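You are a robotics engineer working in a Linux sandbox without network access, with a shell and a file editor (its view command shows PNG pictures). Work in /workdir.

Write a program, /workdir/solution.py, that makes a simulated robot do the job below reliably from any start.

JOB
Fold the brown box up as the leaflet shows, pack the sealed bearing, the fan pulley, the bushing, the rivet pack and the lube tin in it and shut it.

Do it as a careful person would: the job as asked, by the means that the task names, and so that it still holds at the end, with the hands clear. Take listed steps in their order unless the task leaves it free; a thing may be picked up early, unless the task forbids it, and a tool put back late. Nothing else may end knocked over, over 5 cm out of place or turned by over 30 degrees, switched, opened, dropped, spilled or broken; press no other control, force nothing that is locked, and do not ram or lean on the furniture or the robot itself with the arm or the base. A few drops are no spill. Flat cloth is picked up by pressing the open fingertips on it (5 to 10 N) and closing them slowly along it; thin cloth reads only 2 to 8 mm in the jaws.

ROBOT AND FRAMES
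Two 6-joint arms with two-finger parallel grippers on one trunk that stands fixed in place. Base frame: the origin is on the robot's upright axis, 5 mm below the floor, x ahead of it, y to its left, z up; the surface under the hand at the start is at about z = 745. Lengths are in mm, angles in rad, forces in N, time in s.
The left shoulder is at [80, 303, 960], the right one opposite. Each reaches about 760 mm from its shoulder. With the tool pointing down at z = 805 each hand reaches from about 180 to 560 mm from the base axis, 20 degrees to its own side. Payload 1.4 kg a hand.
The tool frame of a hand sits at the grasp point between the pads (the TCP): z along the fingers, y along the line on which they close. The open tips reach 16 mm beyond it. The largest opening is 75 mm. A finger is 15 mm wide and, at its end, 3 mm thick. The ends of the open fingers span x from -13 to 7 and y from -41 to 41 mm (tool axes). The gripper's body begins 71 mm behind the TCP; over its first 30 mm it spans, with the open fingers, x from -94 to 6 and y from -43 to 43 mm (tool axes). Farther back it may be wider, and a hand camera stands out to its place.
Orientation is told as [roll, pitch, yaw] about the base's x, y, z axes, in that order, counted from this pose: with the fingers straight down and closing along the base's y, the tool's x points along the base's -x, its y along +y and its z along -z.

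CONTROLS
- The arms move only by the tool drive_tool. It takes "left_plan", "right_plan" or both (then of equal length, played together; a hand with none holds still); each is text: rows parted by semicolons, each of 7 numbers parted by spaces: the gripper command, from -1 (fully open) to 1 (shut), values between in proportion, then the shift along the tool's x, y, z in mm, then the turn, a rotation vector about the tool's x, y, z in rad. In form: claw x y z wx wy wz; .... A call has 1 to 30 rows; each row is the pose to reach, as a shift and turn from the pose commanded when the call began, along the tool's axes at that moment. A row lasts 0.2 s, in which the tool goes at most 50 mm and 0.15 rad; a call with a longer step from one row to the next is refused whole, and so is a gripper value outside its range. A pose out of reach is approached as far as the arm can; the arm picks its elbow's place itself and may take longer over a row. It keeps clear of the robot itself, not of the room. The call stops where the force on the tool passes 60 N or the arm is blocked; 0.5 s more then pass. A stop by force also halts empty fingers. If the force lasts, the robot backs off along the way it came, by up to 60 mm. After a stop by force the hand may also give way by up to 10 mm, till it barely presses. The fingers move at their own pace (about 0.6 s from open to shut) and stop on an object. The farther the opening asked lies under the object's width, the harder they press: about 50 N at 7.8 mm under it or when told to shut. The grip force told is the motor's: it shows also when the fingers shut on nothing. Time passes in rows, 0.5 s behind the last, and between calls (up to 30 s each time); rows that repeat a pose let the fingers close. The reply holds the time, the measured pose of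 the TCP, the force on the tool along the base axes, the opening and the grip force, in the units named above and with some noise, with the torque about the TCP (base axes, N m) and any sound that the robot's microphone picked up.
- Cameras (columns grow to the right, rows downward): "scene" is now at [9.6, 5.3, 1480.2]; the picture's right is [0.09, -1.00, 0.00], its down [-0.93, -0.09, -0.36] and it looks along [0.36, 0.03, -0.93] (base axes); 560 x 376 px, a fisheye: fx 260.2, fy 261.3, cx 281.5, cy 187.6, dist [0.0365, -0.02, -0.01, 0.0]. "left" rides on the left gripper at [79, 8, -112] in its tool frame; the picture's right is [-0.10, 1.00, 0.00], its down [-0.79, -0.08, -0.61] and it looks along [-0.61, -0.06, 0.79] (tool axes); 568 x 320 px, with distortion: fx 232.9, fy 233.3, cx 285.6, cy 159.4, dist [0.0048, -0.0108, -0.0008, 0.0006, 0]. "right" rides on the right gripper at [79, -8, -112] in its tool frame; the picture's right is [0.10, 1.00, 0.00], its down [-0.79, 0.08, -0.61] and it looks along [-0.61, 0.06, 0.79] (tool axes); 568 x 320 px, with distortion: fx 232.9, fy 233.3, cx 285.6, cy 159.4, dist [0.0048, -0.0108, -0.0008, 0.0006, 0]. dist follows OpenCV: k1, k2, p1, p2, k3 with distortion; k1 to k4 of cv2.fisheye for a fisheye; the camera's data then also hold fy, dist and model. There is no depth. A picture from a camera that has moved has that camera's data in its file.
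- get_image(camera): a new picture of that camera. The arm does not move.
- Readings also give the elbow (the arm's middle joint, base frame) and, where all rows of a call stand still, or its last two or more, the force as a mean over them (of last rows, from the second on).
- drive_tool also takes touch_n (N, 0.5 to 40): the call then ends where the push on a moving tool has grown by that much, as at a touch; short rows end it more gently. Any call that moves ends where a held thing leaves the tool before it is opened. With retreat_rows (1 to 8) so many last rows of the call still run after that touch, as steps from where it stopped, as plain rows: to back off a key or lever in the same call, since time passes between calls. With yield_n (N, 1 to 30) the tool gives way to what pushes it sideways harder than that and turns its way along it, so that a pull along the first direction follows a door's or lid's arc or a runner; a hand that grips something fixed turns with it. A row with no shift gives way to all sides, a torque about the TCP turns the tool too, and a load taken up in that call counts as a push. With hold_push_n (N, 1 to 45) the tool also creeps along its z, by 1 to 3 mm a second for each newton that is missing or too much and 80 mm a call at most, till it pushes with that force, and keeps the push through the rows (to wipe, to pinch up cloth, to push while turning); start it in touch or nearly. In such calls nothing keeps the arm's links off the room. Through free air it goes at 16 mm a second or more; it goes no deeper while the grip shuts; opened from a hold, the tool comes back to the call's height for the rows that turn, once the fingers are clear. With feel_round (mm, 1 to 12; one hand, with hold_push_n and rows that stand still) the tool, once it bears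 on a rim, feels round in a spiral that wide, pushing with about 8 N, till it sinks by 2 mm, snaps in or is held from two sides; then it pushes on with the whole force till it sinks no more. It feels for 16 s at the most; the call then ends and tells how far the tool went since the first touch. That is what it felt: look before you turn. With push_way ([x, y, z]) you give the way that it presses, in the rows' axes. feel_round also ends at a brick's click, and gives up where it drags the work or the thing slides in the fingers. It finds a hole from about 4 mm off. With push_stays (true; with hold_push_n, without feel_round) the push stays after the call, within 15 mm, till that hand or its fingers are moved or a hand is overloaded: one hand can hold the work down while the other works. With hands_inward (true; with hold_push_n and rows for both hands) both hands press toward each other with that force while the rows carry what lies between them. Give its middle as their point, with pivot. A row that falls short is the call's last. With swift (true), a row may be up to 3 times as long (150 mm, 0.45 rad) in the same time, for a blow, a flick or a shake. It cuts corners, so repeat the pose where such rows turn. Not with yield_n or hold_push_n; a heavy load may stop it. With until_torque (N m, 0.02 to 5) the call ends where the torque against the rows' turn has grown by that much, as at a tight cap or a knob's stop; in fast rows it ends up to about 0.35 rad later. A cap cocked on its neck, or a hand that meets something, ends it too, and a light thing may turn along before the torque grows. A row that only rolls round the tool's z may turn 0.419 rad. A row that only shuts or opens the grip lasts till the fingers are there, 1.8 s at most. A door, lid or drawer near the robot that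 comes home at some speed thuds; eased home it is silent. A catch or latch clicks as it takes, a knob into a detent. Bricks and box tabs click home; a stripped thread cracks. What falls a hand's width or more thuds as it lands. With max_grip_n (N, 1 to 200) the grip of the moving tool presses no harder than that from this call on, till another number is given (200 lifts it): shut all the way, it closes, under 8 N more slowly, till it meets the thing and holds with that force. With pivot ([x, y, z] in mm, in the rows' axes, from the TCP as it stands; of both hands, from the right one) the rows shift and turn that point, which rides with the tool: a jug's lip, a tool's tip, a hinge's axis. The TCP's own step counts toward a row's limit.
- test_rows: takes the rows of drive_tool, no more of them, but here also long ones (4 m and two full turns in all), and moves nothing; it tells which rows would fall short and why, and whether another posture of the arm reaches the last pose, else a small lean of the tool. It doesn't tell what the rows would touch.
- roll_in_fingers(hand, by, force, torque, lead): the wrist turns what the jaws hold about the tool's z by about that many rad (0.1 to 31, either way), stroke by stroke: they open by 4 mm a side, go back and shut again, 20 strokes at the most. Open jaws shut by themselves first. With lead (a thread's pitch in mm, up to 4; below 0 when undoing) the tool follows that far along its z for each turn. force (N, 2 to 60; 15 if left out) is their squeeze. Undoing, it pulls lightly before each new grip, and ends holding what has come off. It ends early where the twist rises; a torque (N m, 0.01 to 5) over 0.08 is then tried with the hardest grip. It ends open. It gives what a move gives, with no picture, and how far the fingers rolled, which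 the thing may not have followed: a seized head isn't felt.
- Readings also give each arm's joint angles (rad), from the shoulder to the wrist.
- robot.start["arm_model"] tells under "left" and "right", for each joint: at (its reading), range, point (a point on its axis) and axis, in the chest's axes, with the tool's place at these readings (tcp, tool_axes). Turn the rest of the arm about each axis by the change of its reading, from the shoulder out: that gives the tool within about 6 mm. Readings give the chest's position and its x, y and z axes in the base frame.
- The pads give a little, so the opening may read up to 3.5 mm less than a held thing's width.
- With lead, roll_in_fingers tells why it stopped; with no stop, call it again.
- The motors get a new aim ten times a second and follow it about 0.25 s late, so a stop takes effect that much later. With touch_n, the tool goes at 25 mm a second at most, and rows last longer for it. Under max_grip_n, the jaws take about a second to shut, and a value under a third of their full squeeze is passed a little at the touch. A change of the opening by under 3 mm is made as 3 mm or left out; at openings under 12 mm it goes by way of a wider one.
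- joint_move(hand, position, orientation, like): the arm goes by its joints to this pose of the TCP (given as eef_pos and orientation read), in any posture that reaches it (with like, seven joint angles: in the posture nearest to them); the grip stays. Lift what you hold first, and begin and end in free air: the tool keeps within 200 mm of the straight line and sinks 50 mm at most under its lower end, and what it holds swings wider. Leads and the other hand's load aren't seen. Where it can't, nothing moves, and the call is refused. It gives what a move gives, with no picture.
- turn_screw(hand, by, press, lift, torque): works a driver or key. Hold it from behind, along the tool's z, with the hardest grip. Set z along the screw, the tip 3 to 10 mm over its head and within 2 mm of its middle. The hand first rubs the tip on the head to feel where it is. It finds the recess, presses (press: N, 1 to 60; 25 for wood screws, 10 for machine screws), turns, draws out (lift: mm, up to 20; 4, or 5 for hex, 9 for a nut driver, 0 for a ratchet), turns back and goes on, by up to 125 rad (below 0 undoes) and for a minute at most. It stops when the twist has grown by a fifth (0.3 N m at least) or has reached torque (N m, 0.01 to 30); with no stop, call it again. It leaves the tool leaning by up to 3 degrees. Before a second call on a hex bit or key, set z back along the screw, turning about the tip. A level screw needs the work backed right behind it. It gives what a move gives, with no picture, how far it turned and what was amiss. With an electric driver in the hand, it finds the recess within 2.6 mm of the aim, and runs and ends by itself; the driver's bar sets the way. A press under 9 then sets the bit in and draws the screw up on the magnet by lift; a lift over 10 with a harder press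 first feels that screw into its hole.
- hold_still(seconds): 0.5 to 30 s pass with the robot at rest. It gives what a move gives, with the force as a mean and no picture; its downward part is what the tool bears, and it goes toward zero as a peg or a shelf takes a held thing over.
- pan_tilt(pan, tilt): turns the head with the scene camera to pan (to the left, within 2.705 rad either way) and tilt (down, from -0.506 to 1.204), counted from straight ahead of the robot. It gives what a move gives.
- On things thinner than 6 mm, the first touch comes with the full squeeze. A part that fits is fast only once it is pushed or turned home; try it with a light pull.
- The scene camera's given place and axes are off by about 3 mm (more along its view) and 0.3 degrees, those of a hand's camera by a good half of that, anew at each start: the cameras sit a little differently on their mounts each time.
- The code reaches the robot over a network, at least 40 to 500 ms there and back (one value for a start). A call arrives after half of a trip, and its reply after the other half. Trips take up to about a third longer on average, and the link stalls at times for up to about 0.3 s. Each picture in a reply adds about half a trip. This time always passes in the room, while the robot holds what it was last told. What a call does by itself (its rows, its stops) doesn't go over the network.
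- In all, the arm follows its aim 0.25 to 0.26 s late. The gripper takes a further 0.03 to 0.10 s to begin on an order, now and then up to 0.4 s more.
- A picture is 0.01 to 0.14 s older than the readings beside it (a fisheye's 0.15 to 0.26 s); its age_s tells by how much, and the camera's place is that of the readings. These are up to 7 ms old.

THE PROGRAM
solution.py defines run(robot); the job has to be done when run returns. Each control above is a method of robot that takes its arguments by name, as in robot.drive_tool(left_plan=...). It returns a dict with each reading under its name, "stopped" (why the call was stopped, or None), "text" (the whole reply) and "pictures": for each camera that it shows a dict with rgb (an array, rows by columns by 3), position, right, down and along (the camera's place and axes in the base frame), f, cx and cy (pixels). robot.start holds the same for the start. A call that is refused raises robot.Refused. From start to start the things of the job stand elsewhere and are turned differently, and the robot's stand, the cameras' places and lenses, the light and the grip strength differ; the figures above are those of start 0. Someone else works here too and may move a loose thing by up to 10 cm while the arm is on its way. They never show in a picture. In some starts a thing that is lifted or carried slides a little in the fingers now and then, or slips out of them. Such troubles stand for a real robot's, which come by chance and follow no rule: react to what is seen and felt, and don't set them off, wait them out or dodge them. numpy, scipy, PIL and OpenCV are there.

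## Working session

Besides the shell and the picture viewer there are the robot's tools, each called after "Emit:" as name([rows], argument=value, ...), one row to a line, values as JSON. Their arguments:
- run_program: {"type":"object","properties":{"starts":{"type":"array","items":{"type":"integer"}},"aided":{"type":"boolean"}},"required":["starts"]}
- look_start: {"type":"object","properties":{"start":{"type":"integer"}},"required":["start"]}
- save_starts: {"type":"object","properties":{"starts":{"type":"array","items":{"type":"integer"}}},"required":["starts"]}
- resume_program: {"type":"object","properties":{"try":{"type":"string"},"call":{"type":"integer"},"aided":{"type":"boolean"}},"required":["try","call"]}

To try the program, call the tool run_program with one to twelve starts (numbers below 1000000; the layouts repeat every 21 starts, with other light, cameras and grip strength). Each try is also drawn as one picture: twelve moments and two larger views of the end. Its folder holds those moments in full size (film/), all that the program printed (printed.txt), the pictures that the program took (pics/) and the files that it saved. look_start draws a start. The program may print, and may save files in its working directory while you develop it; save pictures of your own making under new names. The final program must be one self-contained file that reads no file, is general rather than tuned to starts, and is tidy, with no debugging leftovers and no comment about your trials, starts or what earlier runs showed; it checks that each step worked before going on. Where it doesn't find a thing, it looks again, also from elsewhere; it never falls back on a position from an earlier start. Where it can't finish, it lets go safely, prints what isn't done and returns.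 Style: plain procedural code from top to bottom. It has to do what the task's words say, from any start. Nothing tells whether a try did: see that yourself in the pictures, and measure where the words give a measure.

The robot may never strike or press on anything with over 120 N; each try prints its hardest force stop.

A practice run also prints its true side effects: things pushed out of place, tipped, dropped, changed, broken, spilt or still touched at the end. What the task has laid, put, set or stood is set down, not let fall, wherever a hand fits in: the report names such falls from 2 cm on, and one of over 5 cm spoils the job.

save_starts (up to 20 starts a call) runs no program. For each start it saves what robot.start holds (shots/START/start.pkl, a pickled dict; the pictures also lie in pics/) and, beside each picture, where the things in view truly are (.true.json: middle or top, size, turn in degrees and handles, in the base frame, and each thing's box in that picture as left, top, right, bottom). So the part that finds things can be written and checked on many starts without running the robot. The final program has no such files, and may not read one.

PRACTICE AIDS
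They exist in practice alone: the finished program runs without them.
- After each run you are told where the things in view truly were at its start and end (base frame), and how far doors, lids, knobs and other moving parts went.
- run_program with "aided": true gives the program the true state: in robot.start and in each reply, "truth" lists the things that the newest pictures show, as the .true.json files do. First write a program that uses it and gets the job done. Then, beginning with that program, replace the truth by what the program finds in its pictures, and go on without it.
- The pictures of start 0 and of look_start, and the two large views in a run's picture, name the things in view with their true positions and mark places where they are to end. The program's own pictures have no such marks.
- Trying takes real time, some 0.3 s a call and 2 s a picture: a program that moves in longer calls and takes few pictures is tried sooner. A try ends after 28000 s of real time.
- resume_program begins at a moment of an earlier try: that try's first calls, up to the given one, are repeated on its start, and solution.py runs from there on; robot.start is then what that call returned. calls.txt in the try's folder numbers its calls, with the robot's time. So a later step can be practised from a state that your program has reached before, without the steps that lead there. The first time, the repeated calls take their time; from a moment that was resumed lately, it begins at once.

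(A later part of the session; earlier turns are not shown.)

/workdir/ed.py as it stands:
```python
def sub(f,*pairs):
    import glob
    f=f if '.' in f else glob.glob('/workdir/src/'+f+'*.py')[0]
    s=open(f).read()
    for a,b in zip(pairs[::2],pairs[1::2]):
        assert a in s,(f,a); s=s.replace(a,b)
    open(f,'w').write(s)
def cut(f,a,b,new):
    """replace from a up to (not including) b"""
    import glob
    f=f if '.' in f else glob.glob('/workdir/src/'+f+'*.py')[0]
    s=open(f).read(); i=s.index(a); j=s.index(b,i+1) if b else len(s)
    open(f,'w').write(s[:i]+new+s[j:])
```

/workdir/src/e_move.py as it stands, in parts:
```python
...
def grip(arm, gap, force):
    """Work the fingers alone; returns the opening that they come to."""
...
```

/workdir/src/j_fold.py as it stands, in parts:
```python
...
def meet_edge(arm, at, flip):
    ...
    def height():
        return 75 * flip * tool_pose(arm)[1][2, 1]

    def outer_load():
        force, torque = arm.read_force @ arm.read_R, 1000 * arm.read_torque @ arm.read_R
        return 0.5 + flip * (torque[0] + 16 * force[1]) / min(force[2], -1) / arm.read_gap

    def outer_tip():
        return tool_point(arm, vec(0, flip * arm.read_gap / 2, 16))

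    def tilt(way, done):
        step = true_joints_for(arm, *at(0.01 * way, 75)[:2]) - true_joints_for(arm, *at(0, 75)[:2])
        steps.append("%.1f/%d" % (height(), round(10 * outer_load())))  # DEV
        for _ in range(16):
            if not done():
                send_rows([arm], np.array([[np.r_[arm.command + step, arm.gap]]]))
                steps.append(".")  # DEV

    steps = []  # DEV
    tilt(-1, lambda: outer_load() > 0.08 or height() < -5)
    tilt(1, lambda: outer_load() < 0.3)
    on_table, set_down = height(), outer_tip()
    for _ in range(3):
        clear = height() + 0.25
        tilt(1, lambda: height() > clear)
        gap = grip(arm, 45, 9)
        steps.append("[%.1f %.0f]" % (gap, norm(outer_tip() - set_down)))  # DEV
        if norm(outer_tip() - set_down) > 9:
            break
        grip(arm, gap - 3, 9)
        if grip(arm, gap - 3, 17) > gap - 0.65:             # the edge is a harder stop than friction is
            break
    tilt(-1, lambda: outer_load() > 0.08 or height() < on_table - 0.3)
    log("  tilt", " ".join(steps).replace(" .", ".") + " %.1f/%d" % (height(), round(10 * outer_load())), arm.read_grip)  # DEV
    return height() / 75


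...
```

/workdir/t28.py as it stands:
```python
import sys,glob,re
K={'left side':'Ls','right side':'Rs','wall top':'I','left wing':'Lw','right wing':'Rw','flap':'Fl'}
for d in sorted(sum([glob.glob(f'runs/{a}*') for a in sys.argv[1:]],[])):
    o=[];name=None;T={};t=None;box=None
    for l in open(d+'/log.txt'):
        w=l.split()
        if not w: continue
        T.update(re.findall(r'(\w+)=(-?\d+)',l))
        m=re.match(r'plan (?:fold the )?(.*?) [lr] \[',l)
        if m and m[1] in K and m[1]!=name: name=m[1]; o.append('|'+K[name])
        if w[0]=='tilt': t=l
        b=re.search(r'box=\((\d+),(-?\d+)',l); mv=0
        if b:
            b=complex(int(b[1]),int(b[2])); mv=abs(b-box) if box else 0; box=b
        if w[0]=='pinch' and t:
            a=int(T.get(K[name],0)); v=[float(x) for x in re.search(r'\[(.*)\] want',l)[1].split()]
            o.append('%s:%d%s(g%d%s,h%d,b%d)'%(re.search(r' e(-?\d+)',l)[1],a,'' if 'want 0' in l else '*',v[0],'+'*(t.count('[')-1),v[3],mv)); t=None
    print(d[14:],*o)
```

Emit:
run_program(starts=[90,88,87,85,44])

```text
start 90: the program ran to its end; ended at 468 s after 280 calls; force stops 0; side effects: none; picture: runs/117_start90/film.png
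truly, at the start (base frame, mm): brown box middle [477.0, 45.0, 733.0], turned -24.0 degrees; sealed bearing middle [610.0, -186.0, 740.0], turned -79.0 degrees; brown box inside top [478.0, 46.0, 734.0], turned -24.0 degrees; fan pulley middle [392.0, -250.0, 742.0], turned 65.0 degrees; bushing middle [447.0, -372.0, 740.0], turned 111.0 degrees; rivet pack middle [353.0, 332.0, 743.0], turned 172.0 degrees; lube tin middle [381.0, 547.0, 742.0], turned 67.0 degrees; brown box left back ear middle [410.0, 201.0, 733.0], turned to 0.0 degrees (shut 90.0, open 0.0); brown box inner wall middle [407.0, -110.0, 733.0], turned to 0.0 degrees (shut 90.0, open 0.0); brown box wall top middle [418.0, -86.0, 733.0], turned to -0.0 degrees (shut 90.0, open 0.0); brown box left lid wing middle [466.0, 302.0, 733.0], turned to 0.0 degrees (shut 90.0, open 0.0); brown box front wall middle [430.0, -61.0, 733.0], turned to -0.0 degrees (shut 90.0, open 0.0); brown box left side middle [363.0, 97.0, 733.0], turned to 0.0 degrees (shut 90.0, open 0.0); brown box left front ear middle [314.0, -10.0, 733.0], turned to -0.0 degrees (shut 90.0, open 0.0); brown box back wall middle [525.0, 150.0, 733.0], turned to -0.0 degrees (shut 90.0, open 0.0); brown box right front ear middle [543.0, -114.0, 733.0], turned to -0.0 degrees (shut 90.0, open 0.0)
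truly, at the end (base frame, mm): brown box middle [474.0, 44.0, 733.0], turned -24.0 degrees; sealed bearing middle [610.0, -186.0, 740.0], turned -79.0 degrees; brown box inside top [475.0, 45.0, 735.0], turned -24.0 degrees; fan pulley middle [392.0, -250.0, 742.0], turned 65.0 degrees; bushing middle [447.0, -372.0, 740.0], turned 111.0 degrees; rivet pack middle [353.0, 332.0, 743.0], turned 172.0 degrees; brown box left back ear middle [406.0, 199.0, 736.0], turned to 0.2 degrees (shut 90.0, open 0.0); brown box left lid wing middle [460.0, 300.0, 733.0], turned to 0.1 degrees (shut 90.0, open 0.0); brown box left side middle [359.0, 94.0, 736.0], turned to 6.8 degrees (shut 90.0, open 0.0); brown box inner wall middle [407.0, -112.0, 739.0], turned to 7.9 degrees (shut 90.0, open 0.0); brown box wall top middle [417.0, -88.0, 733.0], turned to 4.9 degrees (shut 90.0, open 0.0); brown box left front ear middle [312.0, -14.0, 736.0], turned to 0.0 degrees (shut 90.0, open 0.0); brown box front wall middle [428.0, -63.0, 733.0], turned to -0.1 degrees (shut 90.0, open 0.0); brown box back wall middle [521.0, 150.0, 733.0], turned to 0.0 degrees (shut 90.0, open 0.0); brown box lid middle [565.0, 251.0, 733.0], turned to 0.0 degrees (shut 90.0, open 0.0)
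truly, parts that move: brown box left back ear turns from 90 (shut) to 0 (open) degrees: 0 at the start, 0 to 0.2 on the way, 0.2 at the end; brown box inner wall turns from 90 (shut) to 0 (open) degrees: 0 at the start, -0.4 to 27.5 on the way, 7.9 at the end; brown box wall top turns from 90 (shut) to 0 (open) degrees: -0 at the start, -0 to 21.4 on the way, 4.9 at the end; brown box left lid wing turns from 90 (shut) to 0 (open) degrees: 0 at the start, 0 to 0.1 on the way, 0.1 at the end; brown box front wall turns from 90 (shut) to 0 (open) degrees: -0 at the start, -0.1 to -0 on the way, -0.1 at the end; brown box left side turns from 90 (shut) to 0 (open) degrees: 0 at the start, 0 to 6.8 on the way, 6.8 at the end; brown box left front ear turns from 90 (shut) to 0 (open) degrees: -0 at the start, -0 to -0 on the way, 0 at the end; brown box back wall turns from 90 (shut) to 0 (open) degrees: -0 at the start, -0.1 to -0 on the way, 0 at the end

start 88: the program ran to its end; ended at 459 s after 254 calls; force stops 0; side effects: none; picture: runs/117_start88/film.png
truly, at the start (base frame, mm): brown box middle [460.0, -89.0, 745.0], turned 140.0 degrees; sealed bearing middle [485.0, -551.0, 752.0], turned -164.0 degrees; brown box inside top [459.0, -90.0, 746.0], turned 140.0 degrees; fan pulley middle [478.0, -659.0, 755.0], turned 87.0 degrees; bushing middle [379.0, -568.0, 752.0], turned 168.0 degrees; rivet pack middle [430.0, 173.0, 754.0], turned -62.0 degrees; lube tin middle [714.0, 34.0, 753.0], turned 6.0 degrees; brown box lid middle [316.0, -263.0, 745.0], turned to -0.0 degrees (shut 90.0, open 0.0); brown box lid flap middle [248.0, -344.0, 745.0], turned to 0.0 degrees (shut 90.0, open 0.0); brown box left lid wing middle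 [402.0, -339.0, 745.0], turned to 0.0 degrees (shut 90.0, open 0.0); brown box right lid wing middle [225.0, -191.0, 745.0], turned to 0.0 degrees (shut 90.0, open 0.0); brown box back wall middle [386.0, -178.0, 745.0], turned to -0.0 degrees (shut 90.0, open 0.0); brown box left back ear middle [483.0, -258.0, 745.0], turned to 0.0 degrees (shut 90.0, open 0.0); brown box right back ear middle [290.0, -97.0, 745.0], turned to 0.0 degrees (shut 90.0, open 0.0); brown box right front ear middle [439.0, 82.0, 745.0], turned to -0.0 degrees (shut 90.0, open 0.0); brown box left side middle [557.0, -169.0, 745.0], turned to 0.0 degrees (shut 90.0, open 0.0)
truly, at the end (base frame, mm): brown box middle [458.0, -89.0, 745.0], turned 140.0 degrees; sealed bearing middle [485.0, -551.0, 752.0], turned -164.0 degrees; brown box inside top [457.0, -91.0, 746.0], turned 140.0 degrees; fan pulley middle [478.0, -659.0, 755.0], turned 87.0 degrees; bushing middle [379.0, -568.0, 752.0], turned 168.0 degrees; rivet pack middle [430.0, 173.0, 754.0], turned -62.0 degrees; lube tin middle [714.0, 34.0, 753.0], turned 6.0 degrees; brown box lid flap middle [244.0, -344.0, 745.0], turned to 0.1 degrees (shut 90.0, open 0.0); brown box right lid wing middle [222.0, -191.0, 745.0], turned to 0.0 degrees (shut 90.0, open 0.0); brown box lid middle [312.0, -263.0, 745.0], turned to 0.1 degrees (shut 90.0, open 0.0); brown box left lid wing middle [394.0, -335.0, 759.0], turned to 51.6 degrees (shut 90.0, open 0.0); brown box right back ear middle [288.0, -98.0, 751.0], turned to 0.0 degrees (shut 90.0, open 0.0); brown box back wall middle [383.0, -178.0, 745.0], turned to -0.1 degrees (shut 90.0, open 0.0); brown box left back ear middle [480.0, -258.0, 748.0], turned to 0.0 degrees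 (shut 90.0, open 0.0); brown box right front ear middle [438.0, 81.0, 751.0], turned to -0.0 degrees (shut 90.0, open 0.0); brown box right side middle [362.0, -9.0, 751.0], turned to 15.3 degrees (shut 90.0, open 0.0)
truly, parts that move: brown box lid turns from 90 (shut) to 0 (open) degrees: -0 at the start, -0 to 0.1 on the way, 0.1 at the end; brown box lid flap turns from 90 (shut) to 0 (open) degrees: 0 at the start, 0 to 0.1 on the way, 0.1 at the end; brown box left lid wing turns from 90 (shut) to 0 (open) degrees: 0 at the start, 0 to 96.7 on the way, 51.6 at the end; brown box right lid wing turns from 90 (shut) to 0 (open) degrees: 0 at the start, 0 to 0 on the way, 0 at the end; brown box back wall turns from 90 (shut) to 0 (open) degrees: -0 at the start, -0.1 to -0 on the way, -0.1 at the end; brown box left back ear turns from 90 (shut) to 0 (open) degrees: 0 at the start, 0 to 0 on the way, 0 at the end; brown box right back ear turns from 90 (shut) to 0 (open) degrees: 0 at the start, 0 to 0 on the way, 0 at the end; brown box right front ear turns from 90 (shut) to 0 (open) degrees: -0 at the start, -0 to -0 on the way, -0 at the end

start 87: the program ran to its end; ended at 277 s after 150 calls; force stops 0; side effects: none; picture: runs/117_start87/film.png
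truly, at the start (base frame, mm): brown box middle [429.0, 8.0, 743.0], turned -15.0 degrees; sealed bearing middle [442.0, -344.0, 750.0], turned 105.0 degrees; brown box inside top [429.0, 10.0, 745.0], turned -15.0 degrees; fan pulley middle [350.0, -216.0, 753.0], turned 54.0 degrees; bushing middle [439.0, -233.0, 751.0], turned -102.0 degrees; rivet pack middle [650.0, 190.0, 753.0], turned 104.0 degrees; lube tin middle [411.0, 428.0, 751.0], turned -175.0 degrees; brown box inner wall middle [386.0, -157.0, 743.0], turned to -0.0 degrees (shut 90.0, open 0.0); brown box left back ear middle [337.0, 151.0, 743.0], turned to 0.0 degrees (shut 90.0, open 0.0); brown box wall top middle [393.0, -131.0, 743.0], turned to -0.0 degrees (shut 90.0, open 0.0); brown box left side middle [307.0, 40.0, 743.0], turned to 0.0 degrees (shut 90.0, open 0.0); brown box front wall middle [400.0, -104.0, 743.0], turned to -0.0 degrees (shut 90.0, open 0.0); brown box left front ear middle [278.0, -74.0, 743.0], turned to -0.0 degrees (shut 90.0, open 0.0); brown box back wall middle [458.0, 120.0, 743.0], turned to -0.0 degrees (shut 90.0, open 0.0); brown box left lid wing middle [375.0, 259.0, 743.0], turned to 0.0 degrees (shut 90.0, open 0.0); brown box right front ear middle [521.0, -137.0, 743.0], turned to -0.0 degrees (shut 90.0, open 0.0)
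truly, at the end (base frame, mm): brown box middle [435.0, 16.0, 743.0], turned -15.0 degrees; sealed bearing middle [442.0, -344.0, 750.0], turned 105.0 degrees; brown box inside top [435.0, 17.0, 745.0], turned -15.0 degrees; fan pulley middle [350.0, -216.0, 753.0], turned 54.0 degrees; bushing middle [439.0, -233.0, 751.0], turned -102.0 degrees; rivet pack middle [655.0, 187.0, 753.0], turned 103.0 degrees; lube tin middle [411.0, 428.0, 751.0], turned -175.0 degrees; brown box left lid wing middle [384.0, 267.0, 750.0], turned to 19.9 degrees (shut 90.0, open 0.0); brown box left back ear middle [345.0, 159.0, 751.0], turned to 0.0 degrees (shut 90.0, open 0.0); brown box inner wall middle [391.0, -147.0, 751.0], turned to 18.1 degrees (shut 90.0, open 0.0); brown box left front ear middle [284.0, -65.0, 751.0], turned to 0.1 degrees (shut 90.0, open 0.0); brown box wall top middle [397.0, -123.0, 743.0], turned to 0.4 degrees (shut 90.0, open 0.0); brown box front wall middle [405.0, -96.0, 743.0], turned to -0.0 degrees (shut 90.0, open 0.0); brown box left side middle [314.0, 48.0, 751.0], turned to 18.5 degrees (shut 90.0, open 0.0); brown box lid middle [493.0, 234.0, 743.0], turned to 0.0 degrees (shut 90.0, open 0.0); brown box lid flap middle [521.0, 335.0, 751.0], turned to 24.0 degrees (shut 90.0, open 0.0)
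truly, parts that move: brown box inner wall turns from 90 (shut) to 0 (open) degrees: -0 at the start, -0.1 to 40 on the way, 18.1 at the end; brown box left back ear turns from 90 (shut) to 0 (open) degrees: 0 at the start, 0 to 0 on the way, 0 at the end; brown box wall top turns from 90 (shut) to 0 (open) degrees: -0 at the start, -0 to 10.3 on the way, 0.4 at the end; brown box left side turns from 90 (shut) to 0 (open) degrees: 0 at the start, 0 to 44.9 on the way, 18.5 at the end; brown box front wall turns from 90 (shut) to 0 (open) degrees: -0 at the start, -0.1 to -0 on the way, -0 at the end; brown box left front ear turns from 90 (shut) to 0 (open) degrees: -0 at the start, -0 to 0.1 on the way, 0.1 at the end; brown box back wall turns from 90 (shut) to 0 (open) degrees: -0 at the start, -0.1 to -0 on the way, 0 at the end; brown box left lid wing turns from 90 (shut) to 0 (open) degrees: 0 at the start, 0 to 44.4 on the way, 19.9 at the end

start 85: the program ran to its end; ended at 336 s after 157 calls; force stops 0; side effects: none; picture: runs/117_start85/film.png
truly, at the start (base frame, mm): brown box middle [468.0, -57.0, 733.0], turned 175.0 degrees; sealed bearing middle [652.0, -416.0, 740.0], turned 12.0 degrees; brown box inside top [468.0, -58.0, 735.0], turned 175.0 degrees; fan pulley middle [220.0, -195.0, 743.0], turned -76.0 degrees; bushing middle [302.0, -420.0, 740.0], turned 161.0 degrees; rivet pack middle [491.0, 331.0, 743.0], turned -155.0 degrees; lube tin middle [322.0, 203.0, 742.0], turned -17.0 degrees; brown box right front ear middle [353.0, 71.0, 733.0], turned to -0.0 degrees (shut 90.0, open 0.0); brown box right side middle [343.0, -46.0, 733.0], turned to 0.0 degrees (shut 90.0, open 0.0); brown box right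 back ear middle [334.0, -161.0, 733.0], turned to 0.0 degrees (shut 90.0, open 0.0); brown box front wall middle [478.0, 59.0, 733.0], turned to -0.0 degrees (shut 90.0, open 0.0); brown box wall top middle [480.0, 86.0, 733.0], turned to -0.0 degrees (shut 90.0, open 0.0); brown box inner wall middle [482.0, 113.0, 733.0], turned to 0.0 degrees (shut 90.0, open 0.0); brown box lid flap middle [441.0, -388.0, 733.0], turned to 0.0 degrees (shut 90.0, open 0.0); brown box back wall middle [459.0, -172.0, 733.0], turned to -0.0 degrees (shut 90.0, open 0.0); brown box right lid wing middle [334.0, -276.0, 733.0], turned to 0.0 degrees (shut 90.0, open 0.0)
truly, at the end (base frame, mm): brown box middle [478.0, -39.0, 734.0], turned 178.0 degrees; sealed bearing middle [652.0, -416.0, 740.0], turned 12.0 degrees; brown box inside top [477.0, -40.0, 735.0], turned 178.0 degrees; fan pulley middle [220.0, -195.0, 743.0], turned -76.0 degrees; bushing middle [302.0, -420.0, 740.0], turned 161.0 degrees; rivet pack middle [491.0, 331.0, 743.0], turned -155.0 degrees; lube tin middle [322.0, 203.0, 742.0], turned -17.0 degrees; brown box right lid wing middle [356.0, -265.0, 740.0], turned to 18.8 degrees (shut 90.0, open 0.0); brown box right back ear middle [350.0, -150.0, 742.0], turned to 0.0 degrees (shut 90.0, open 0.0); brown box lid flap middle [468.0, -369.0, 741.0], turned to 21.0 degrees (shut 90.0, open 0.0); brown box lid middle [471.0, -265.0, 733.0], turned to 0.0 degrees (shut 90.0, open 0.0); brown box right front ear middle [357.0, 82.0, 742.0], turned to 0.0 degrees (shut 90.0, open 0.0); brown box right side middle [353.0, -35.0, 742.0], turned to 20.4 degrees (shut 90.0, open 0.0); brown box back wall middle [474.0, -154.0, 734.0], turned to -0.0 degrees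 (shut 90.0, open 0.0); brown box inner wall middle [482.0, 131.0, 734.0], turned to -0.0 degrees (shut 90.0, open 0.0); brown box wall top middle [482.0, 105.0, 734.0], turned to -0.0 degrees (shut 90.0, open 0.0)
truly, parts that move: brown box right front ear turns from 90 (shut) to 0 (open) degrees: -0 at the start, -0 to -0 on the way, 0 at the end; brown box right side turns from 90 (shut) to 0 (open) degrees: 0 at the start, 0 to 47 on the way, 20.4 at the end; brown box right back ear turns from 90 (shut) to 0 (open) degrees: 0 at the start, 0 to 0 on the way, 0 at the end; brown box front wall turns from 90 (shut) to 0 (open) degrees: -0 at the start, -0 to 0.1 on the way, 0.1 at the end; brown box wall top turns from 90 (shut) to 0 (open) degrees: -0 at the start, -0 to -0 on the way, -0 at the end; brown box inner wall turns from 90 (shut) to 0 (open) degrees: 0 at the start, 0 to 0 on the way, -0 at the end; brown box lid flap turns from 90 (shut) to 0 (open) degrees: 0 at the start, 0 to 46.2 on the way, 21 at the end; brown box back wall turns from 90 (shut) to 0 (open) degrees: -0 at the start, -0.1 to -0 on the way, -0 at the end

start 44: the program ran to its end; ended at 546 s after 252 calls; force stops 0; side effects: none; picture: runs/117_start44/film.png
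truly, at the start (base frame, mm): brown box middle [445.0, 58.0, 748.0], turned 33.0 degrees; sealed bearing middle [600.0, -205.0, 755.0], turned -58.0 degrees; brown box inside top [444.0, 59.0, 749.0], turned 33.0 degrees; fan pulley middle [757.0, -239.0, 757.0], turned -114.0 degrees; bushing middle [387.0, -320.0, 755.0], turned 138.0 degrees; rivet pack middle [629.0, 542.0, 757.0], turned -161.0 degrees; lube tin middle [702.0, 433.0, 757.0], turned 161.0 degrees; brown box lid flap middle [264.0, 336.0, 748.0], turned to 0.0 degrees (shut 90.0, open 0.0); brown box right lid wing middle [417.0, 313.0, 748.0], turned to 0.0 degrees (shut 90.0, open 0.0); brown box lid middle [322.0, 248.0, 748.0], turned to -0.0 degrees (shut 90.0, open 0.0); brown box left lid wing middle [223.0, 187.0, 748.0], turned to 0.0 degrees (shut 90.0, open 0.0); brown box left front ear middle [404.0, -109.0, 748.0], turned to -0.0 degrees (shut 90.0, open 0.0); brown box right back ear middle [488.0, 223.0, 748.0], turned to 0.0 degrees (shut 90.0, open 0.0); brown box back wall middle [382.0, 155.0, 748.0], turned to -0.0 degrees (shut 90.0, open 0.0)
truly, at the end (base frame, mm): brown box middle [432.0, 72.0, 748.0], turned 33.0 degrees; sealed bearing middle [600.0, -205.0, 755.0], turned -58.0 degrees; brown box inside top [431.0, 74.0, 749.0], turned 33.0 degrees; fan pulley middle [757.0, -239.0, 757.0], turned -114.0 degrees; bushing middle [387.0, -320.0, 755.0], turned 138.0 degrees; rivet pack middle [629.0, 542.0, 757.0], turned -161.0 degrees; lube tin middle [702.0, 433.0, 757.0], turned 161.0 degrees; brown box lid flap middle [249.0, 350.0, 748.0], turned to 0.1 degrees (shut 90.0, open 0.0); brown box left lid wing middle [209.0, 201.0, 748.0], turned to 0.0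 degrees (shut 90.0, open 0.0); brown box lid middle [308.0, 261.0, 748.0], turned to 0.0 degrees (shut 90.0, open 0.0); brown box right lid wing middle [401.0, 326.0, 757.0], turned to 29.5 degrees (shut 90.0, open 0.0); brown box left back ear middle [264.0, 100.0, 754.0], turned to -0.0 degrees (shut 90.0, open 0.0); brown box back wall middle [368.0, 169.0, 748.0], turned to -0.1 degrees (shut 90.0, open 0.0); brown box right back ear middle [472.0, 237.0, 755.0], turned to 0.0 degrees (shut 90.0, open 0.0); brown box left front ear middle [392.0, -94.0, 754.0], turned to -0.0 degrees (shut 90.0, open 0.0); brown box left side middle [327.0, 4.0, 754.0], turned to 14.4 degrees (shut 90.0, open 0.0)
truly, parts that move: brown box lid flap turns from 90 (shut) to 0 (open) degrees: 0 at the start, 0 to 0.1 on the way, 0.1 at the end; brown box right lid wing turns from 90 (shut) to 0 (open) degrees: 0 at the start, 0 to 61.3 on the way, 29.5 at the end; brown box lid turns from 90 (shut) to 0 (open) degrees: -0 at the start, -0 to 0.1 on the way, 0 at the end; brown box left lid wing turns from 90 (shut) to 0 (open) degrees: 0 at the start, 0 to 0 on the way, 0 at the end; brown box left front ear turns from 90 (shut) to 0 (open) degrees: -0 at the start, -0 to -0 on the way, -0 at the end; brown box right back ear turns from 90 (shut) to 0 (open) degrees: 0 at the start, 0 to 0 on the way, 0 at the end; brown box back wall turns from 90 (shut) to 0 (open) degrees: -0 at the start, -0.1 to -0 on the way, -0.1 at the end; brown box left back ear turns from 90 (shut) to 0 (open) degrees: 0 at the start, 0 to 0 on the way, -0 at the end
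```

```bash
cd /workdir && ./py t28.py 117 | cut -c1-400; for s in 90 88 87 44; do echo $s; grep -h "tilt\|^plan" runs/117_start$s/log.txt | cut -c1-150; done
```

```text
44 |Ls 5:0*(g63,h-16,b0) |Rs 8:0(g65,h-5,b0) 8:0*(g64,h-14,b0) |I 11:0(g64++,h9,b0) 11:0(g64,h-5,b0) 11:0(g64,h-15,b0) 11:0*(g62,h-13,b0) |Rw 11:0(g61+,h-5,b0) 11:0*(g62,h-8,b0)
85 |Rs 5:0(g63,h21,b0) 3:0*(g63,h-13,b0) |Lw 3:0*(g68,h-12,b0) |Rw 3:0*(g62,h-15,b0) |Fl 3:0*(g64,h-14,b0)
87 |Ls 5:0*(g65,h4,b0) |I 5:0*(g65,h-3,b0) |Lw 5:0*(g65,h-7,b0) |Fl 5:0*(g66,h-8,b0)
88 |Ls 5:0(g56,h-13,b0) 8:0(g64,h-8,b0) 11:0(g62,h-1,b0) 11:0(g65,h-9,b0) |Rs 11:0*(g64,h-14,b0) |I 11:0(g66,h-11,b0) 11:0*(g61,h-11,b0) |Lw 11:0(g61+,h-8,b0) 11:0(g65,h-4,b0) 11:0(g65,h-1,b0) 11:0(g56,h0,b0)
90 |Ls 5:0(g65++,h-4,b0) 5:0(g44++,h-4,b0) 5:0(g65++,h-2,b0) 5:0(g63++,h-12,b0) |I 8:0*(g64,h-4,b0) |Fl 8:0(g65,h-11,b0) 11:0*(g66,h-13,b0)
90
plan left side r [-25.0,1.0,0.3] [] 0.53
tilt -1.5/6 -1.5/6.... -1.4/3.... [69.2 5] 0.4/0.. [68.0 5] 2.1/-1.. [66.9 7] 5.3/-1......... 1.5/1 0.2
tilt -1.5/6 -1.5/6.... -1.5/2.... [68.0 7] 0.2/0. [66.9 8] 1.5/-1.. [44.5 25] 3.5/-1....... 1.7/1 1.4
tilt -1.5/6 -1.5/6.... -1.5/2... [68.0 6] -0.5/0.. [66.9 6] 1.2/-1.. [65.7 7] 3.1/-1.......... -0.9/1 10.4
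tilt -1.5/6 -1.5/6.... -1.5/3... [66.1 6] -0.5/-1. [65.4 6] 0.5/-1.. [64.2 7] 2.5/-1........... -1.6/1 11.1
plan wall top l [25.0,-1.0,0.3] [] 0.48
tilt -2.3/3 -2.3/3. -2.3/2... [64.6 11] -2.2/-1..... -2.6/2 10.8
plan flap l [-25.0,1.0,0.3] [] 0.41
tilt -3.0/1 -3.0/1 -3.0/1... [65.0 7] -2.4/-1...... -3.2/2 12.8
tilt -3.1/2 -3.1/2 -3.1/2... [67.6 8] -2.4/-1....... -3.3/4 7.6
88
plan left side r [25.0,-1.0,0.3] [] 0.35
tilt -2.4/4 -2.4/4.. -2.2/2. [62.7 10] -2.2/0.. -1.4/1 15.2
tilt -2.3/4 -2.3/4.. -2.1/0.. [64.0 11] -2.3/0.. -2.5/1 8.2
tilt -2.3/3 -2.3/3. -2.3/3.. [62.4 12] -2.5/1.. -2.6/1 6.3
tilt -2.3/4 -2.3/4. -2.2/3... [65.3 11] -2.3/0. -2.5/1 8.4
plan right side r [0.0,1.0,0.2] [] 0.7
tilt -2.9/2 -2.9/2 -2.9/2.... [64.7 11] -3.0/-1....... -3.3/2 7.5
plan wall top l [-25.0,1.0,0.3] [] 0.51
tilt -2.9/3 -2.9/3 -2.9/3.... [66.6 9] -2.4/-1....... -2.8/1 6.4
tilt -2.9/2 -2.9/2 -2.9/2.... [61.1 14] -1.4/-1........ -3.2/3 6.1
plan left wing r [0.0,-1.0,0.0] [] 0.98
tilt -2.3/0.. -2.9/4. -2.7/3.. [68.9 6] -3.0/1.. [61.9 14] -2.7/1.. -2.8/1 6.1
tilt -2.2/0.. -2.7/2 -2.7/2... [65.0 9] -3.0/2 -3.0/2 5.4
tilt -2.2/0... -2.7/2 -2.7/2.... [65.3 10] -3.0/2 -3.0/2 5.9
tilt -2.9/6 -2.9/6.. -2.5/0.. [56.9 17] -3.3/2 -3.3/2 6.6
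87
plan left side r [0.0,1.0,0.2] [] 0.27
tilt -1.3/4 -1.3/4.. -1.2/2. [65.7 8] -1.4/-1..... -1.6/7 10.7
plan wall top r [-25.0,-1.0,0.3] [] 0.35
tilt -1.9/7 -1.9/7.. -1.4/1.. [65.7 9] -1.6/1.... -1.8/3 13.9
plan left wing l [0.0,-1.0,0.0] [] 0.17
tilt -2.6/3 -2.6/3 -2.6/3.. [65.4 10] -3.0/0 -3.0/0 20.1
plan flap l [0.0,1.0,0.0] [] 0.98
tilt -3.3/0..... -3.5/4... -3.6/3...... [66.1 11] -2.0/-1....... -2.4/1 8.3
44
plan left side l [0.0,-1.0,0.2] [] 0.91
tilt -2.7/2 -2.7/2 -2.7/2.... [63.4 11] -2.4/-1...... -3.0/2 6.7
plan right side l [-25.0,1.0,0.2] [] 0.51
tilt -3.0/0.. -3.0/4. -3.4/3. [65.4 8] -3.5/0.. -3.3/3 15.0
tilt -3.0/3 -3.0/3 -3.0/3... [64.8 12] -3.5/0 -3.5/0 11.6
plan wall top r [0.0,-1.0,0.3] [] 0.79
tilt -2.5/1 -2.5/1 -2.5/1.... [67.3 8] -0.9/-1. [66.5 7] 0.2/-1. [65.2 8] 1.5/-1......... -1.6/1 11.5
tilt -2.5/1 -2.5/1 -2.5/1..... [64.5 10] -0.1/-1....... -1.5/1 11.2
tilt -2.5/1 -2.5/1 -2.5/1..... [64.0 10] -0.2/-1........ -2.1/2 12.1
tilt -2.5/2 -2.5/2 -2.5/2.... [62.7 12] -1.2/-1........ -2.8/2 10.5
plan right wing l [0.0,1.0,0.0] [] 0.98
tilt -2.3/0.. -3.0/1 -3.0/1. [73.3 1] -3.0/3.... [61.6 11] -2.8/-1.... -3.4/1 12.1
tilt -2.6/1 -2.6/1 -2.6/1..... [62.8 11] -3.1/1 -3.1/1 11.6
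```

```bash
cd /workdir && cat > e1.py <<'E'
from ed import *
cut('j_fold','    steps = []  # DEV','    log("  tilt"','''    def is_down():
        return outer_load() > np.interp(height() - on_table, (-0.4, -0.3, 0.1, 0.2), (-1, 0.1, 0.2, 0.65))

    steps = []  # DEV
    tilt(-1, lambda: outer_load() > 0.15 or height() < -5)
    on_table = height()
    for _ in range(3):
        clear = height() + 0.4
        tilt(1, lambda: outer_load() < (0.1 if height() > clear else -0.05))
        gap = grip(arm, 45, 9)
        grip(arm, gap - 3, 9)
        stop = outer_tip()
        grip(arm, gap - 3, 17)
        steps.append("[%.1f %.1f %.1f]" % (gap, gap - arm.read_gap, flip * (stop - outer_tip()) @ arm.read_R[:, 1]))  # DEV
        if flip * (stop - outer_tip()) @ arm.read_R[:, 1] < 0.65:       # the edge is a harder stop than friction is
            break
    tilt(-1, is_down)
''')
E
python e1.py
```

```text
(no output)
```

Emit:
run_program(starts=[90,88,44], aided=true)

```text
start 90: the program ran to its end; ended at 328 s after 178 calls; force stops 0; side effects: none; picture: runs/118_start90/film.png
truly, at the start (base frame, mm): brown box middle [477.0, 45.0, 733.0], turned -24.0 degrees; sealed bearing middle [610.0, -186.0, 740.0], turned -79.0 degrees; brown box inside top [478.0, 46.0, 734.0], turned -24.0 degrees; fan pulley middle [392.0, -250.0, 742.0], turned 65.0 degrees; bushing middle [447.0, -372.0, 740.0], turned 111.0 degrees; rivet pack middle [353.0, 332.0, 743.0], turned 172.0 degrees; lube tin middle [381.0, 547.0, 742.0], turned 67.0 degrees; brown box left back ear middle [410.0, 201.0, 733.0], turned to 0.0 degrees (shut 90.0, open 0.0); brown box inner wall middle [407.0, -110.0, 733.0], turned to 0.0 degrees (shut 90.0, open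 0.0); brown box wall top middle [418.0, -86.0, 733.0], turned to -0.0 degrees (shut 90.0, open 0.0); brown box left lid wing middle [466.0, 302.0, 733.0], turned to 0.0 degrees (shut 90.0, open 0.0); brown box front wall middle [430.0, -61.0, 733.0], turned to -0.0 degrees (shut 90.0, open 0.0); brown box left side middle [363.0, 97.0, 733.0], turned to 0.0 degrees (shut 90.0, open 0.0); brown box left front ear middle [314.0, -10.0, 733.0], turned to -0.0 degrees (shut 90.0, open 0.0); brown box back wall middle [525.0, 150.0, 733.0], turned to -0.0 degrees (shut 90.0, open 0.0); brown box right front ear middle [543.0, -114.0, 733.0], turned to -0.0 degrees (shut 90.0, open 0.0)
truly, at the end (base frame, mm): brown box middle [481.0, 44.0, 733.0], turned -22.0 degrees; sealed bearing middle [610.0, -186.0, 740.0], turned -79.0 degrees; brown box inside top [482.0, 45.0, 735.0], turned -22.0 degrees; fan pulley middle [392.0, -250.0, 742.0], turned 65.0 degrees; bushing middle [447.0, -372.0, 740.0], turned 111.0 degrees; rivet pack middle [353.0, 332.0, 743.0], turned 172.0 degrees; brown box left back ear middle [409.0, 197.0, 741.0], turned to 0.0 degrees (shut 90.0, open 0.0); brown box left lid wing middle [460.0, 300.0, 733.0], turned to 0.1 degrees (shut 90.0, open 0.0); brown box left side middle [366.0, 91.0, 741.0], turned to 18.4 degrees (shut 90.0, open 0.0); brown box inner wall middle [417.0, -113.0, 738.0], turned to 3.9 degrees (shut 90.0, open 0.0); brown box left front ear middle [322.0, -18.0, 741.0], turned to 0.0 degrees (shut 90.0, open 0.0); brown box wall top middle [427.0, -89.0, 733.0], turned to 7.2 degrees (shut 90.0, open 0.0); brown box front wall middle [437.0, -63.0, 733.0], turned to -0.0 degrees (shut 90.0, open 0.0); brown box back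 wall middle [525.0, 151.0, 733.0], turned to 0.0 degrees (shut 90.0, open 0.0); brown box lid middle [566.0, 253.0, 733.0], turned to -0.0 degrees (shut 90.0, open 0.0)
truly, parts that move: brown box left back ear turns from 90 (shut) to 0 (open) degrees: 0 at the start, 0 to 0 on the way, 0 at the end; brown box inner wall turns from 90 (shut) to 0 (open) degrees: 0 at the start, -0.2 to 20.4 on the way, 3.9 at the end; brown box wall top turns from 90 (shut) to 0 (open) degrees: -0 at the start, -0 to 25.1 on the way, 7.2 at the end; brown box left lid wing turns from 90 (shut) to 0 (open) degrees: 0 at the start, 0 to 0.1 on the way, 0.1 at the end; brown box front wall turns from 90 (shut) to 0 (open) degrees: -0 at the start, -0.1 to 0.1 on the way, -0 at the end; brown box left side turns from 90 (shut) to 0 (open) degrees: 0 at the start, 0 to 44.6 on the way, 18.4 at the end; brown box left front ear turns from 90 (shut) to 0 (open) degrees: -0 at the start, -0 to -0 on the way, 0 at the end; brown box back wall turns from 90 (shut) to 0 (open) degrees: -0 at the start, -0.1 to -0 on the way, 0 at the end

start 88: the program ran to its end; ended at 396 s after 224 calls; force stops 0; side effects: none; picture: runs/118_start88/film.png
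truly, at the start (base frame, mm): brown box middle [460.0, -89.0, 745.0], turned 140.0 degrees; sealed bearing middle [485.0, -551.0, 752.0], turned -164.0 degrees; brown box inside top [459.0, -90.0, 746.0], turned 140.0 degrees; fan pulley middle [478.0, -659.0, 755.0], turned 87.0 degrees; bushing middle [379.0, -568.0, 752.0], turned 168.0 degrees; rivet pack middle [430.0, 173.0, 754.0], turned -62.0 degrees; lube tin middle [714.0, 34.0, 753.0], turned 6.0 degrees; brown box lid middle [316.0, -263.0, 745.0], turned to -0.0 degrees (shut 90.0, open 0.0); brown box lid flap middle [248.0, -344.0, 745.0], turned to 0.0 degrees (shut 90.0, open 0.0); brown box left lid wing middle [402.0, -339.0, 745.0], turned to 0.0 degrees (shut 90.0, open 0.0); brown box right lid wing middle [225.0, -191.0, 745.0], turned to 0.0 degrees (shut 90.0, open 0.0); brown box back wall middle [386.0, -178.0, 745.0], turned to -0.0 degrees (shut 90.0, open 0.0); brown box left back ear middle [483.0, -258.0, 745.0], turned to 0.0 degrees (shut 90.0, open 0.0); brown box right back ear middle [290.0, -97.0, 745.0], turned to 0.0 degrees (shut 90.0, open 0.0); brown box right front ear middle [439.0, 82.0, 745.0], turned to -0.0 degrees (shut 90.0, open 0.0); brown box left side middle [557.0, -169.0, 745.0], turned to 0.0 degrees (shut 90.0, open 0.0)
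truly, at the end (base frame, mm): brown box middle [460.0, -89.0, 745.0], turned 140.0 degrees; sealed bearing middle [485.0, -551.0, 752.0], turned -164.0 degrees; brown box inside top [459.0, -90.0, 746.0], turned 140.0 degrees; fan pulley middle [478.0, -659.0, 755.0], turned 87.0 degrees; bushing middle [379.0, -568.0, 752.0], turned 168.0 degrees; rivet pack middle [430.0, 173.0, 754.0], turned -62.0 degrees; lube tin middle [714.0, 34.0, 753.0], turned 6.0 degrees; brown box lid flap middle [247.0, -344.0, 745.0], turned to 0.1 degrees (shut 90.0, open 0.0); brown box right lid wing middle [224.0, -191.0, 745.0], turned to -0.0 degrees (shut 90.0, open 0.0); brown box lid middle [315.0, -263.0, 745.0], turned to 0.0 degrees (shut 90.0, open 0.0); brown box left lid wing middle [401.0, -338.0, 751.0], turned to 20.4 degrees (shut 90.0, open 0.0); brown box right back ear middle [291.0, -97.0, 751.0], turned to 0.0 degrees (shut 90.0, open 0.0); brown box back wall middle [386.0, -178.0, 745.0], turned to -0.0 degrees (shut 90.0, open 0.0); brown box left back ear middle [482.0, -258.0, 745.0], turned to 0.0 degrees (shut 90.0, open 0.0); brown box right front ear middle [440.0, 81.0, 751.0], turned to -0.0 degrees (shut 90.0, open 0.0); brown box right side middle [364.0, -9.0, 751.0], turned to 14.8 degrees (shut 90.0, open 0.0)
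truly, parts that move: brown box lid turns from 90 (shut) to 0 (open) degrees: -0 at the start, -0 to 0.1 on the way, 0 at the end; brown box lid flap turns from 90 (shut) to 0 (open) degrees: 0 at the start, 0 to 0.1 on the way, 0.1 at the end; brown box left lid wing turns from 90 (shut) to 0 (open) degrees: 0 at the start, 0 to 47.1 on the way, 20.4 at the end; brown box right lid wing turns from 90 (shut) to 0 (open) degrees: 0 at the start, 0 to 0 on the way, -0 at the end; brown box back wall turns from 90 (shut) to 0 (open) degrees: -0 at the start, -0.1 to -0 on the way, -0 at the end; brown box left back ear turns from 90 (shut) to 0 (open) degrees: 0 at the start, 0 to 0 on the way, 0 at the end; brown box right back ear turns from 90 (shut) to 0 (open) degrees: 0 at the start, 0 to 0 on the way, 0 at the end; brown box right front ear turns from 90 (shut) to 0 (open) degrees: -0 at the start, -0 to -0 on the way, -0 at the end

start 44: the program ran to its end; ended at 424 s after 191 calls; force stops 0; side effects: none; picture: runs/118_start44/film.png
truly, at the start (base frame, mm): brown box middle [445.0, 58.0, 748.0], turned 33.0 degrees; sealed bearing middle [600.0, -205.0, 755.0], turned -58.0 degrees; brown box inside top [444.0, 59.0, 749.0], turned 33.0 degrees; fan pulley middle [757.0, -239.0, 757.0], turned -114.0 degrees; bushing middle [387.0, -320.0, 755.0], turned 138.0 degrees; rivet pack middle [629.0, 542.0, 757.0], turned -161.0 degrees; lube tin middle [702.0, 433.0, 757.0], turned 161.0 degrees; brown box lid flap middle [264.0, 336.0, 748.0], turned to 0.0 degrees (shut 90.0, open 0.0); brown box right lid wing middle [417.0, 313.0, 748.0], turned to 0.0 degrees (shut 90.0, open 0.0); brown box lid middle [322.0, 248.0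, 748.0], turned to -0.0 degrees (shut 90.0, open 0.0); brown box left lid wing middle [223.0, 187.0, 748.0], turned to 0.0 degrees (shut 90.0, open 0.0); brown box left front ear middle [404.0, -109.0, 748.0], turned to -0.0 degrees (shut 90.0, open 0.0); brown box right back ear middle [488.0, 223.0, 748.0], turned to 0.0 degrees (shut 90.0, open 0.0); brown box back wall middle [382.0, 155.0, 748.0], turned to -0.0 degrees (shut 90.0, open 0.0)
truly, at the end (base frame, mm): brown box middle [438.0, 66.0, 748.0], turned 33.0 degrees; sealed bearing middle [600.0, -205.0, 755.0], turned -58.0 degrees; brown box inside top [437.0, 67.0, 749.0], turned 33.0 degrees; fan pulley middle [757.0, -239.0, 757.0], turned -114.0 degrees; bushing middle [387.0, -320.0, 755.0], turned 138.0 degrees; rivet pack middle [629.0, 542.0, 757.0], turned -161.0 degrees; lube tin middle [702.0, 433.0, 757.0], turned 161.0 degrees; brown box lid flap middle [257.0, 345.0, 748.0], turned to 0.1 degrees (shut 90.0, open 0.0); brown box left lid wing middle [216.0, 195.0, 748.0], turned to 0.0 degrees (shut 90.0, open 0.0); brown box lid middle [315.0, 256.0, 748.0], turned to 0.0 degrees (shut 90.0, open 0.0); brown box right lid wing middle [408.0, 320.0, 758.0], turned to 32.2 degrees (shut 90.0, open 0.0); brown box left back ear middle [271.0, 95.0, 754.0], turned to 0.0 degrees (shut 90.0, open 0.0); brown box back wall middle [375.0, 163.0, 748.0], turned to -0.0 degrees (shut 90.0, open 0.0); brown box left front ear middle [397.0, -101.0, 754.0], turned to -0.0 degrees (shut 90.0, open 0.0); brown box right back ear middle [480.0, 230.0, 755.0], turned to 0.0 degrees (shut 90.0, open 0.0); brown box left side middle [333.0, -2.0, 754.0], turned to 14.2 degrees (shut 90.0, open 0.0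)
truly, parts that move: brown box lid flap turns from 90 (shut) to 0 (open) degrees: 0 at the start, 0 to 0.1 on the way, 0.1 at the end; brown box right lid wing turns from 90 (shut) to 0 (open) degrees: 0 at the start, 0 to 64.7 on the way, 32.2 at the end; brown box lid turns from 90 (shut) to 0 (open) degrees: -0 at the start, -0 to 0.1 on the way, 0 at the end; brown box left lid wing turns from 90 (shut) to 0 (open) degrees: 0 at the start, 0 to 0 on the way, 0 at the end; brown box left front ear turns from 90 (shut) to 0 (open) degrees: -0 at the start, -0 to -0 on the way, -0 at the end; brown box right back ear turns from 90 (shut) to 0 (open) degrees: 0 at the start, 0 to 0 on the way, 0 at the end; brown box back wall turns from 90 (shut) to 0 (open) degrees: -0 at the start, -0.1 to -0 on the way, -0 at the end; brown box left back ear turns from 90 (shut) to 0 (open) degrees: 0 at the start, 0 to 0 on the way, 0 at the end
```

```bash
cd /workdir; ./py t28.py 118 | cut -c1-400; for s in 90 88 44; do echo $s; grep -h "tilt\|^plan" runs/118_start$s/log.txt | cut -c1-150; done
```

```text
44 |Ls 5:37*(g62,h-15,b0) |Rs 8:3(g64,h-3,b0) 8:40*(g63,h-15,b0) |I 11:37*(g64,h-16,b0) |Rw 11:17(g67,h-15,b10) 11:65*(g61,h-10,b0)
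88 |Ls 5:0(g62,h-3,b0) 5:0(g64,h-8,b0) 8:0(g60,h-4,b0) 8:0(g64,h-5,b0) |Rs 8:39*(g64,h-16,b0) |I 11:39*(g62+,h-14,b0) |Lw 11:47*(g64+,h-15,b0)
90 |Ls 5:5(g66+,h-10,b0) 8:45*(g65,h-13,b0) |I 11:20*(g65,h-2,b16) |Fl 11:4(g64,h-10,b0) 11:49*(g64,h-11,b9)
90
plan left side r [-25.0,1.0,0.3] [] 0.52
tilt -1.4/6 -1.4/6....... [68.4 0.8 0.7] -0.6/-1 [67.6 1.1 -0.2] -0.4/-1........ -1.6/3 8.6
tilt -1.4/6 -1.4/6...... [66.9 0.8 0.0] -0.9/0....... -1.6/2 8.5
plan wall top l [25.0,-1.0,0.3] [] 0.39
tilt -2.1/3 -2.1/3... [66.9 0.0 -0.1] -2.2/0..... -2.3/2 11.2
plan flap l [-25.0,1.0,0.3] [] 0.49
tilt -2.8/1.. -2.8/4.... [65.7 0.0 0.0] -3.1/-1.... -3.1/2 10.3
tilt -2.8/2 -2.8/2.. [64.6 0.0 0.0] -2.7/-1.... -3.1/1 11.5
88
plan left side r [25.0,-1.0,0.3] [] 0.35
tilt -2.0/4 -2.0/4.... [62.9 0.0 0.3] -2.3/0.. -2.3/1 15.5
tilt -2.0/4 -2.0/4..... [64.5 0.3 0.1] -1.2/0....... -2.2/2 13.4
tilt -2.1/3 -2.1/3.... [61.6 1.5 0.2] -1.4/0..... -2.3/1 14.4
tilt -2.0/4 -2.0/4.... [65.5 0.0 0.0] -2.2/0... -2.3/3 12.1
plan right side r [25.0,1.0,0.3] [] 0.7
tilt -3.2/-1...... -3.3/2....... [65.0 0.5 0.4] -3.5/-1. -3.6/-1 15.4
plan wall top l [-25.0,1.0,0.3] [] 0.49
tilt -2.7/1.. -2.8/3.... [64.0 0.8 0.7] -2.8/-1 [62.9 0.8 -0.4] -2.6/-1...... -3.0/2 12.0
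plan left wing r [0.0,-1.0,0.0] [] 0.98
tilt -2.7/6 -2.7/6... [65.8 0.3 1.3] -3.0/1.. [65.5 0.0 0.2] -2.2/0...... -3.3/8 7.1
44
plan left side l [0.0,-1.0,0.2] [] 0.91
tilt -2.8/2 -2.8/2... [62.4 -0.1 -0.4] -2.7/-1....... -3.1/3 11.6
plan right side l [-25.0,1.0,0.2] [] 0.45
tilt -2.9/1. -2.8/4.... [63.9 -0.1 -0.5] -3.4/-1 -3.4/-1 12.1
tilt -3.0/1. -2.9/4.... [65.0 0.2 -1.3] -3.2/0... -3.2/4 10.9
plan wall top r [0.0,-1.0,0.3] [] 0.8
tilt -2.4/1.... -2.4/2...... [65.1 0.8 0.5] -2.3/0...... -2.7/2 11.1
plan right wing l [0.0,1.0,0.0] [] 0.98
tilt -3.4/10 -3.4/10.... [70.0 0.9 0.1] -2.8/2.... -3.4/8 4.6
tilt -2.4/0.. -3.1/4..... [61.5 0.0 0.1] -3.0/0... -3.6/3 11.2
```

```bash
cd /workdir && grep -n "side" -A0 runs/110_start88/log.txt | head; sed -n "1,24p" runs/110_start88/log.txt | cut -c1-220; sed -n "1,16p" runs/118_start88/log.txt | cut -c1-220; grep -n "def ranked" -B42 -A22 src/d_room.py
```

```text
11:## 51 fold the right side t116
12:plan fold the right side r [25.0,1.0,0.3] [] 0.7
--
33:## 187 fold the left side t311
--
45:choose slide the box l ['right side',1.0,0.0,0.0,-1.0,0.2] 0.99
--
47:plan fold the left side l [-25.0,1.0,0.2] [] 0.2
--
75:choose slide the box l ['right side',1.0,0.0,0.0,-1.0,0.2] 0.99
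blank 0.46
leaflet 0.86 [650. -240.] table -15 308 716 -712 1240
cal [0.7 0.6 0.9 0.6 0.6 0.9 0.9 0.6]
cal [0.6 0.8 0.8 1. 0.8 0.9 0.5 0.8]
leaflet 0.86 [650. -244.] table -15 308 716 -712 1240
saw fan pulley [478. -661.] 0.91
saw bushing [384. -570.] 0.87
saw rivet pack [435. 168.] 0.85
saw lube tin [718. 27.] 0.81
saw sealed bearing [486. -552.] 0.76
## 51 fold the right side t116
plan fold the right side r [25.0,1.0,0.3] [] 0.7
L54 0.94 @465,-95,140 err5,-6,0,0
tilt -3.3-3.3.....[65.5]-2.2........-3.6 12.2
 pinch -2,19 e3 [64.5 47.6 0. -9.9] want 0 tip 90,-23,1 F 4,1,31 box=(460,-89,745,140,0)
L77 0.92 Rs-3(0)
tilt -3.3-3.3.....[64.5]-2.3.......-3.3 13.2
 pinch 0,19 e6 [63.7 45. 0. -14.5] want 0 tip 96,-28,5 F 8,1,26 Rs=10
L99 0.90 Rs5(10)
tilt -3.3-3.3.....[66.0]-2.7......-3.4 12.9
 pinch -3,19 e9 [65.3 47.8 5.9 -15.7] want 48 tip 94,-27,4 F 8,-1,24 Rs=50
L120 0.90 Rs21 @464,-100,140 err2,-10,0,0
tilt -3.3-3.3.....[64.2]-0.9..[63.2]1.1..[62.1]3.3............-3.7 7.3
 pinch -2,22 e11 [60.3 39.5 14.5 -24. ] want 67 tip 101,-24,5 F 10,-1,23 Rs=65
blank 0.46
leaflet 0.86 [650. -240.] table -15 308 716 -712 1240
cal [0.7 0.6 0.9 0.6 0.7 0.9 0.9 0.6]
cal [0.6 0.8 0.8 0.9 0.8 0.9 0.6 0.7]
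leaflet 0.86 [650. -240.] table -15 308 716 -712 1240
saw fan pulley [478. -661.] 0.90
saw bushing [383. -569.] 0.87
saw rivet pack [435. 168.] 0.85
saw lube tin [718. 27.] 0.81
saw sealed bearing [486. -552.] 0.70
## 51 edge t115
plan left side r [25.0,-1.0,0.3] [] 0.35
L54 0.96 @465,-94,140 err5,-5,0,0
tilt -2.0/4 -2.0/4.... [62.9 0.0 0.3] -2.3/0.. -2.3/1 15.5
 pinch 4,19 e5 [62.7 46.5 0.2 -3.4] want 0 tip -89,30,7 F -3,-1,25 box=(460,-89,745,140,0)
tilt -2.0/4 -2.0/4..... [64.5 0.3 0.1] -1.2/0....... -2.2/2 13.4
111-    bend = q[..., 2] - FOREARM_BEND
112-    spare = (UPPER_ARM + FOREARM) * bend * np.abs(bend) / 8
113-    return np.minimum(np.minimum(read - low, high - read).min(-1), spare / 150)
114-
115-
116-def stack(paths):
117-    """Paths of equal length as arrays of positions, axes, gaps and forces."""
118-    return [np.array([[point[k] for point in path] for path in paths], float) for k in range(4)]
119-
120-
121-def joint_ease(arm, q):
122-    """From 1 up, these paths keep well off the joints' stops; under 0, they are unusable."""
123-    jumps = np.abs(np.diff(q, axis=-2)).max((-1, -2), initial=0) > 2.2
124-    return np.where(jumps, -1, (joint_margin(arm, q).min(-1) - 0.05) / 0.2)
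125-
126-
127-def rate(arm, keys, costs, blocks, touched, guarded, keep=60):
128-    """Rate stacked key poses by their room at the joints and around the arm; under 0 is unusable."""
129-    p, R, gap, force = keys
130-    q = true_joints_for(arm, p, R)
131-    ease = joint_ease(arm, q)
132-    rating = np.full(ease.shape, -1.0)
133-    order = np.argsort(costs - np.minimum(ease, 1), kind="stable")
134-    order = order[ease[order] > 0]
135-    for first in range(0, len(order), keep):
136-        some = order[first:first + keep]
137-        if rating.max() >= min(ease[some[0]], 1) - costs[some[0]] + 2:
138-            break
139-        push = joint_loads(arm, q[some], force[some])[1]
140-        aim = q[some] + push / STIFFNESS
141-        worst = np.minimum.reduce([
142-            np.interp(strain(arm, q[some], push).max(-1), (1, 1.22, 1.55, 2), (1, 0.12, 0, -1)),
143-            ease[some], (joint_margin(arm, aim).min(-1) - 0.04) / 0.15,
144-            (clearance(arm, q[some], gap[some], blocks, touched).min(-1) - 2) / 20,
145-            clearance(arm, aim, gap[some], BODY_BLOCKS).min(-1) / 10,
146-            np.where(force[some, :, 2] < -10, -off_table(p[some]) / 30 - 1.2, 1).min(-1)])
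147-        apart = (distance(arm_balls(arm, aim, gap[some]), guarded) - GUARD_RADII).min((-1, -2))
148-        merit = np.minimum(worst, 1) + np.minimum(apart / 40 - 1, 0) - costs[some]
149-        rating[some] = np.where(worst > 0, np.maximum(merit + 2, 0.01), -1)
150-    return rating
151-
152-
153:def ranked(options, keys_of, cost_of, arms=None, blocks=(), touched=None, guarded=(), count=1):
154-    """Each arm's best (rating, arm, option) for a motion whose key poses depend on the option."""
155-    keys, costs = stack([keys_of(*option) for option in options]), vec(*[cost_of(*o) for o in options])
156-    touched = (card_blocks() if touched is None else touched) + [table_block()]
157-    found = []
158-    for arm in arms or world.arms:
159-        rating = rate(arm, keys, costs, fixed_blocks() + list(blocks), touched, guarded)
160-        found += [(rating[k], arm, options[k]) for k in np.argsort(-rating)[:count] if rating[k] > 0]
161-    return sorted(found, key=lambda item: -item[0])
162-
163-
164-def choose(what, *arguments, **options):
165-    found = ranked(*arguments, **options)
166-    if not found:
167-        raise Failed("no arm has room to " + what)
168-    log("choose", what, found[0][1].hand[0], [v if isinstance(v, str) else round(float(v), 1) for v in found[0][2]], round(found[0][0] - 2, 2))  # DEV
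169-    return found[0][1:]
170-
171-
```

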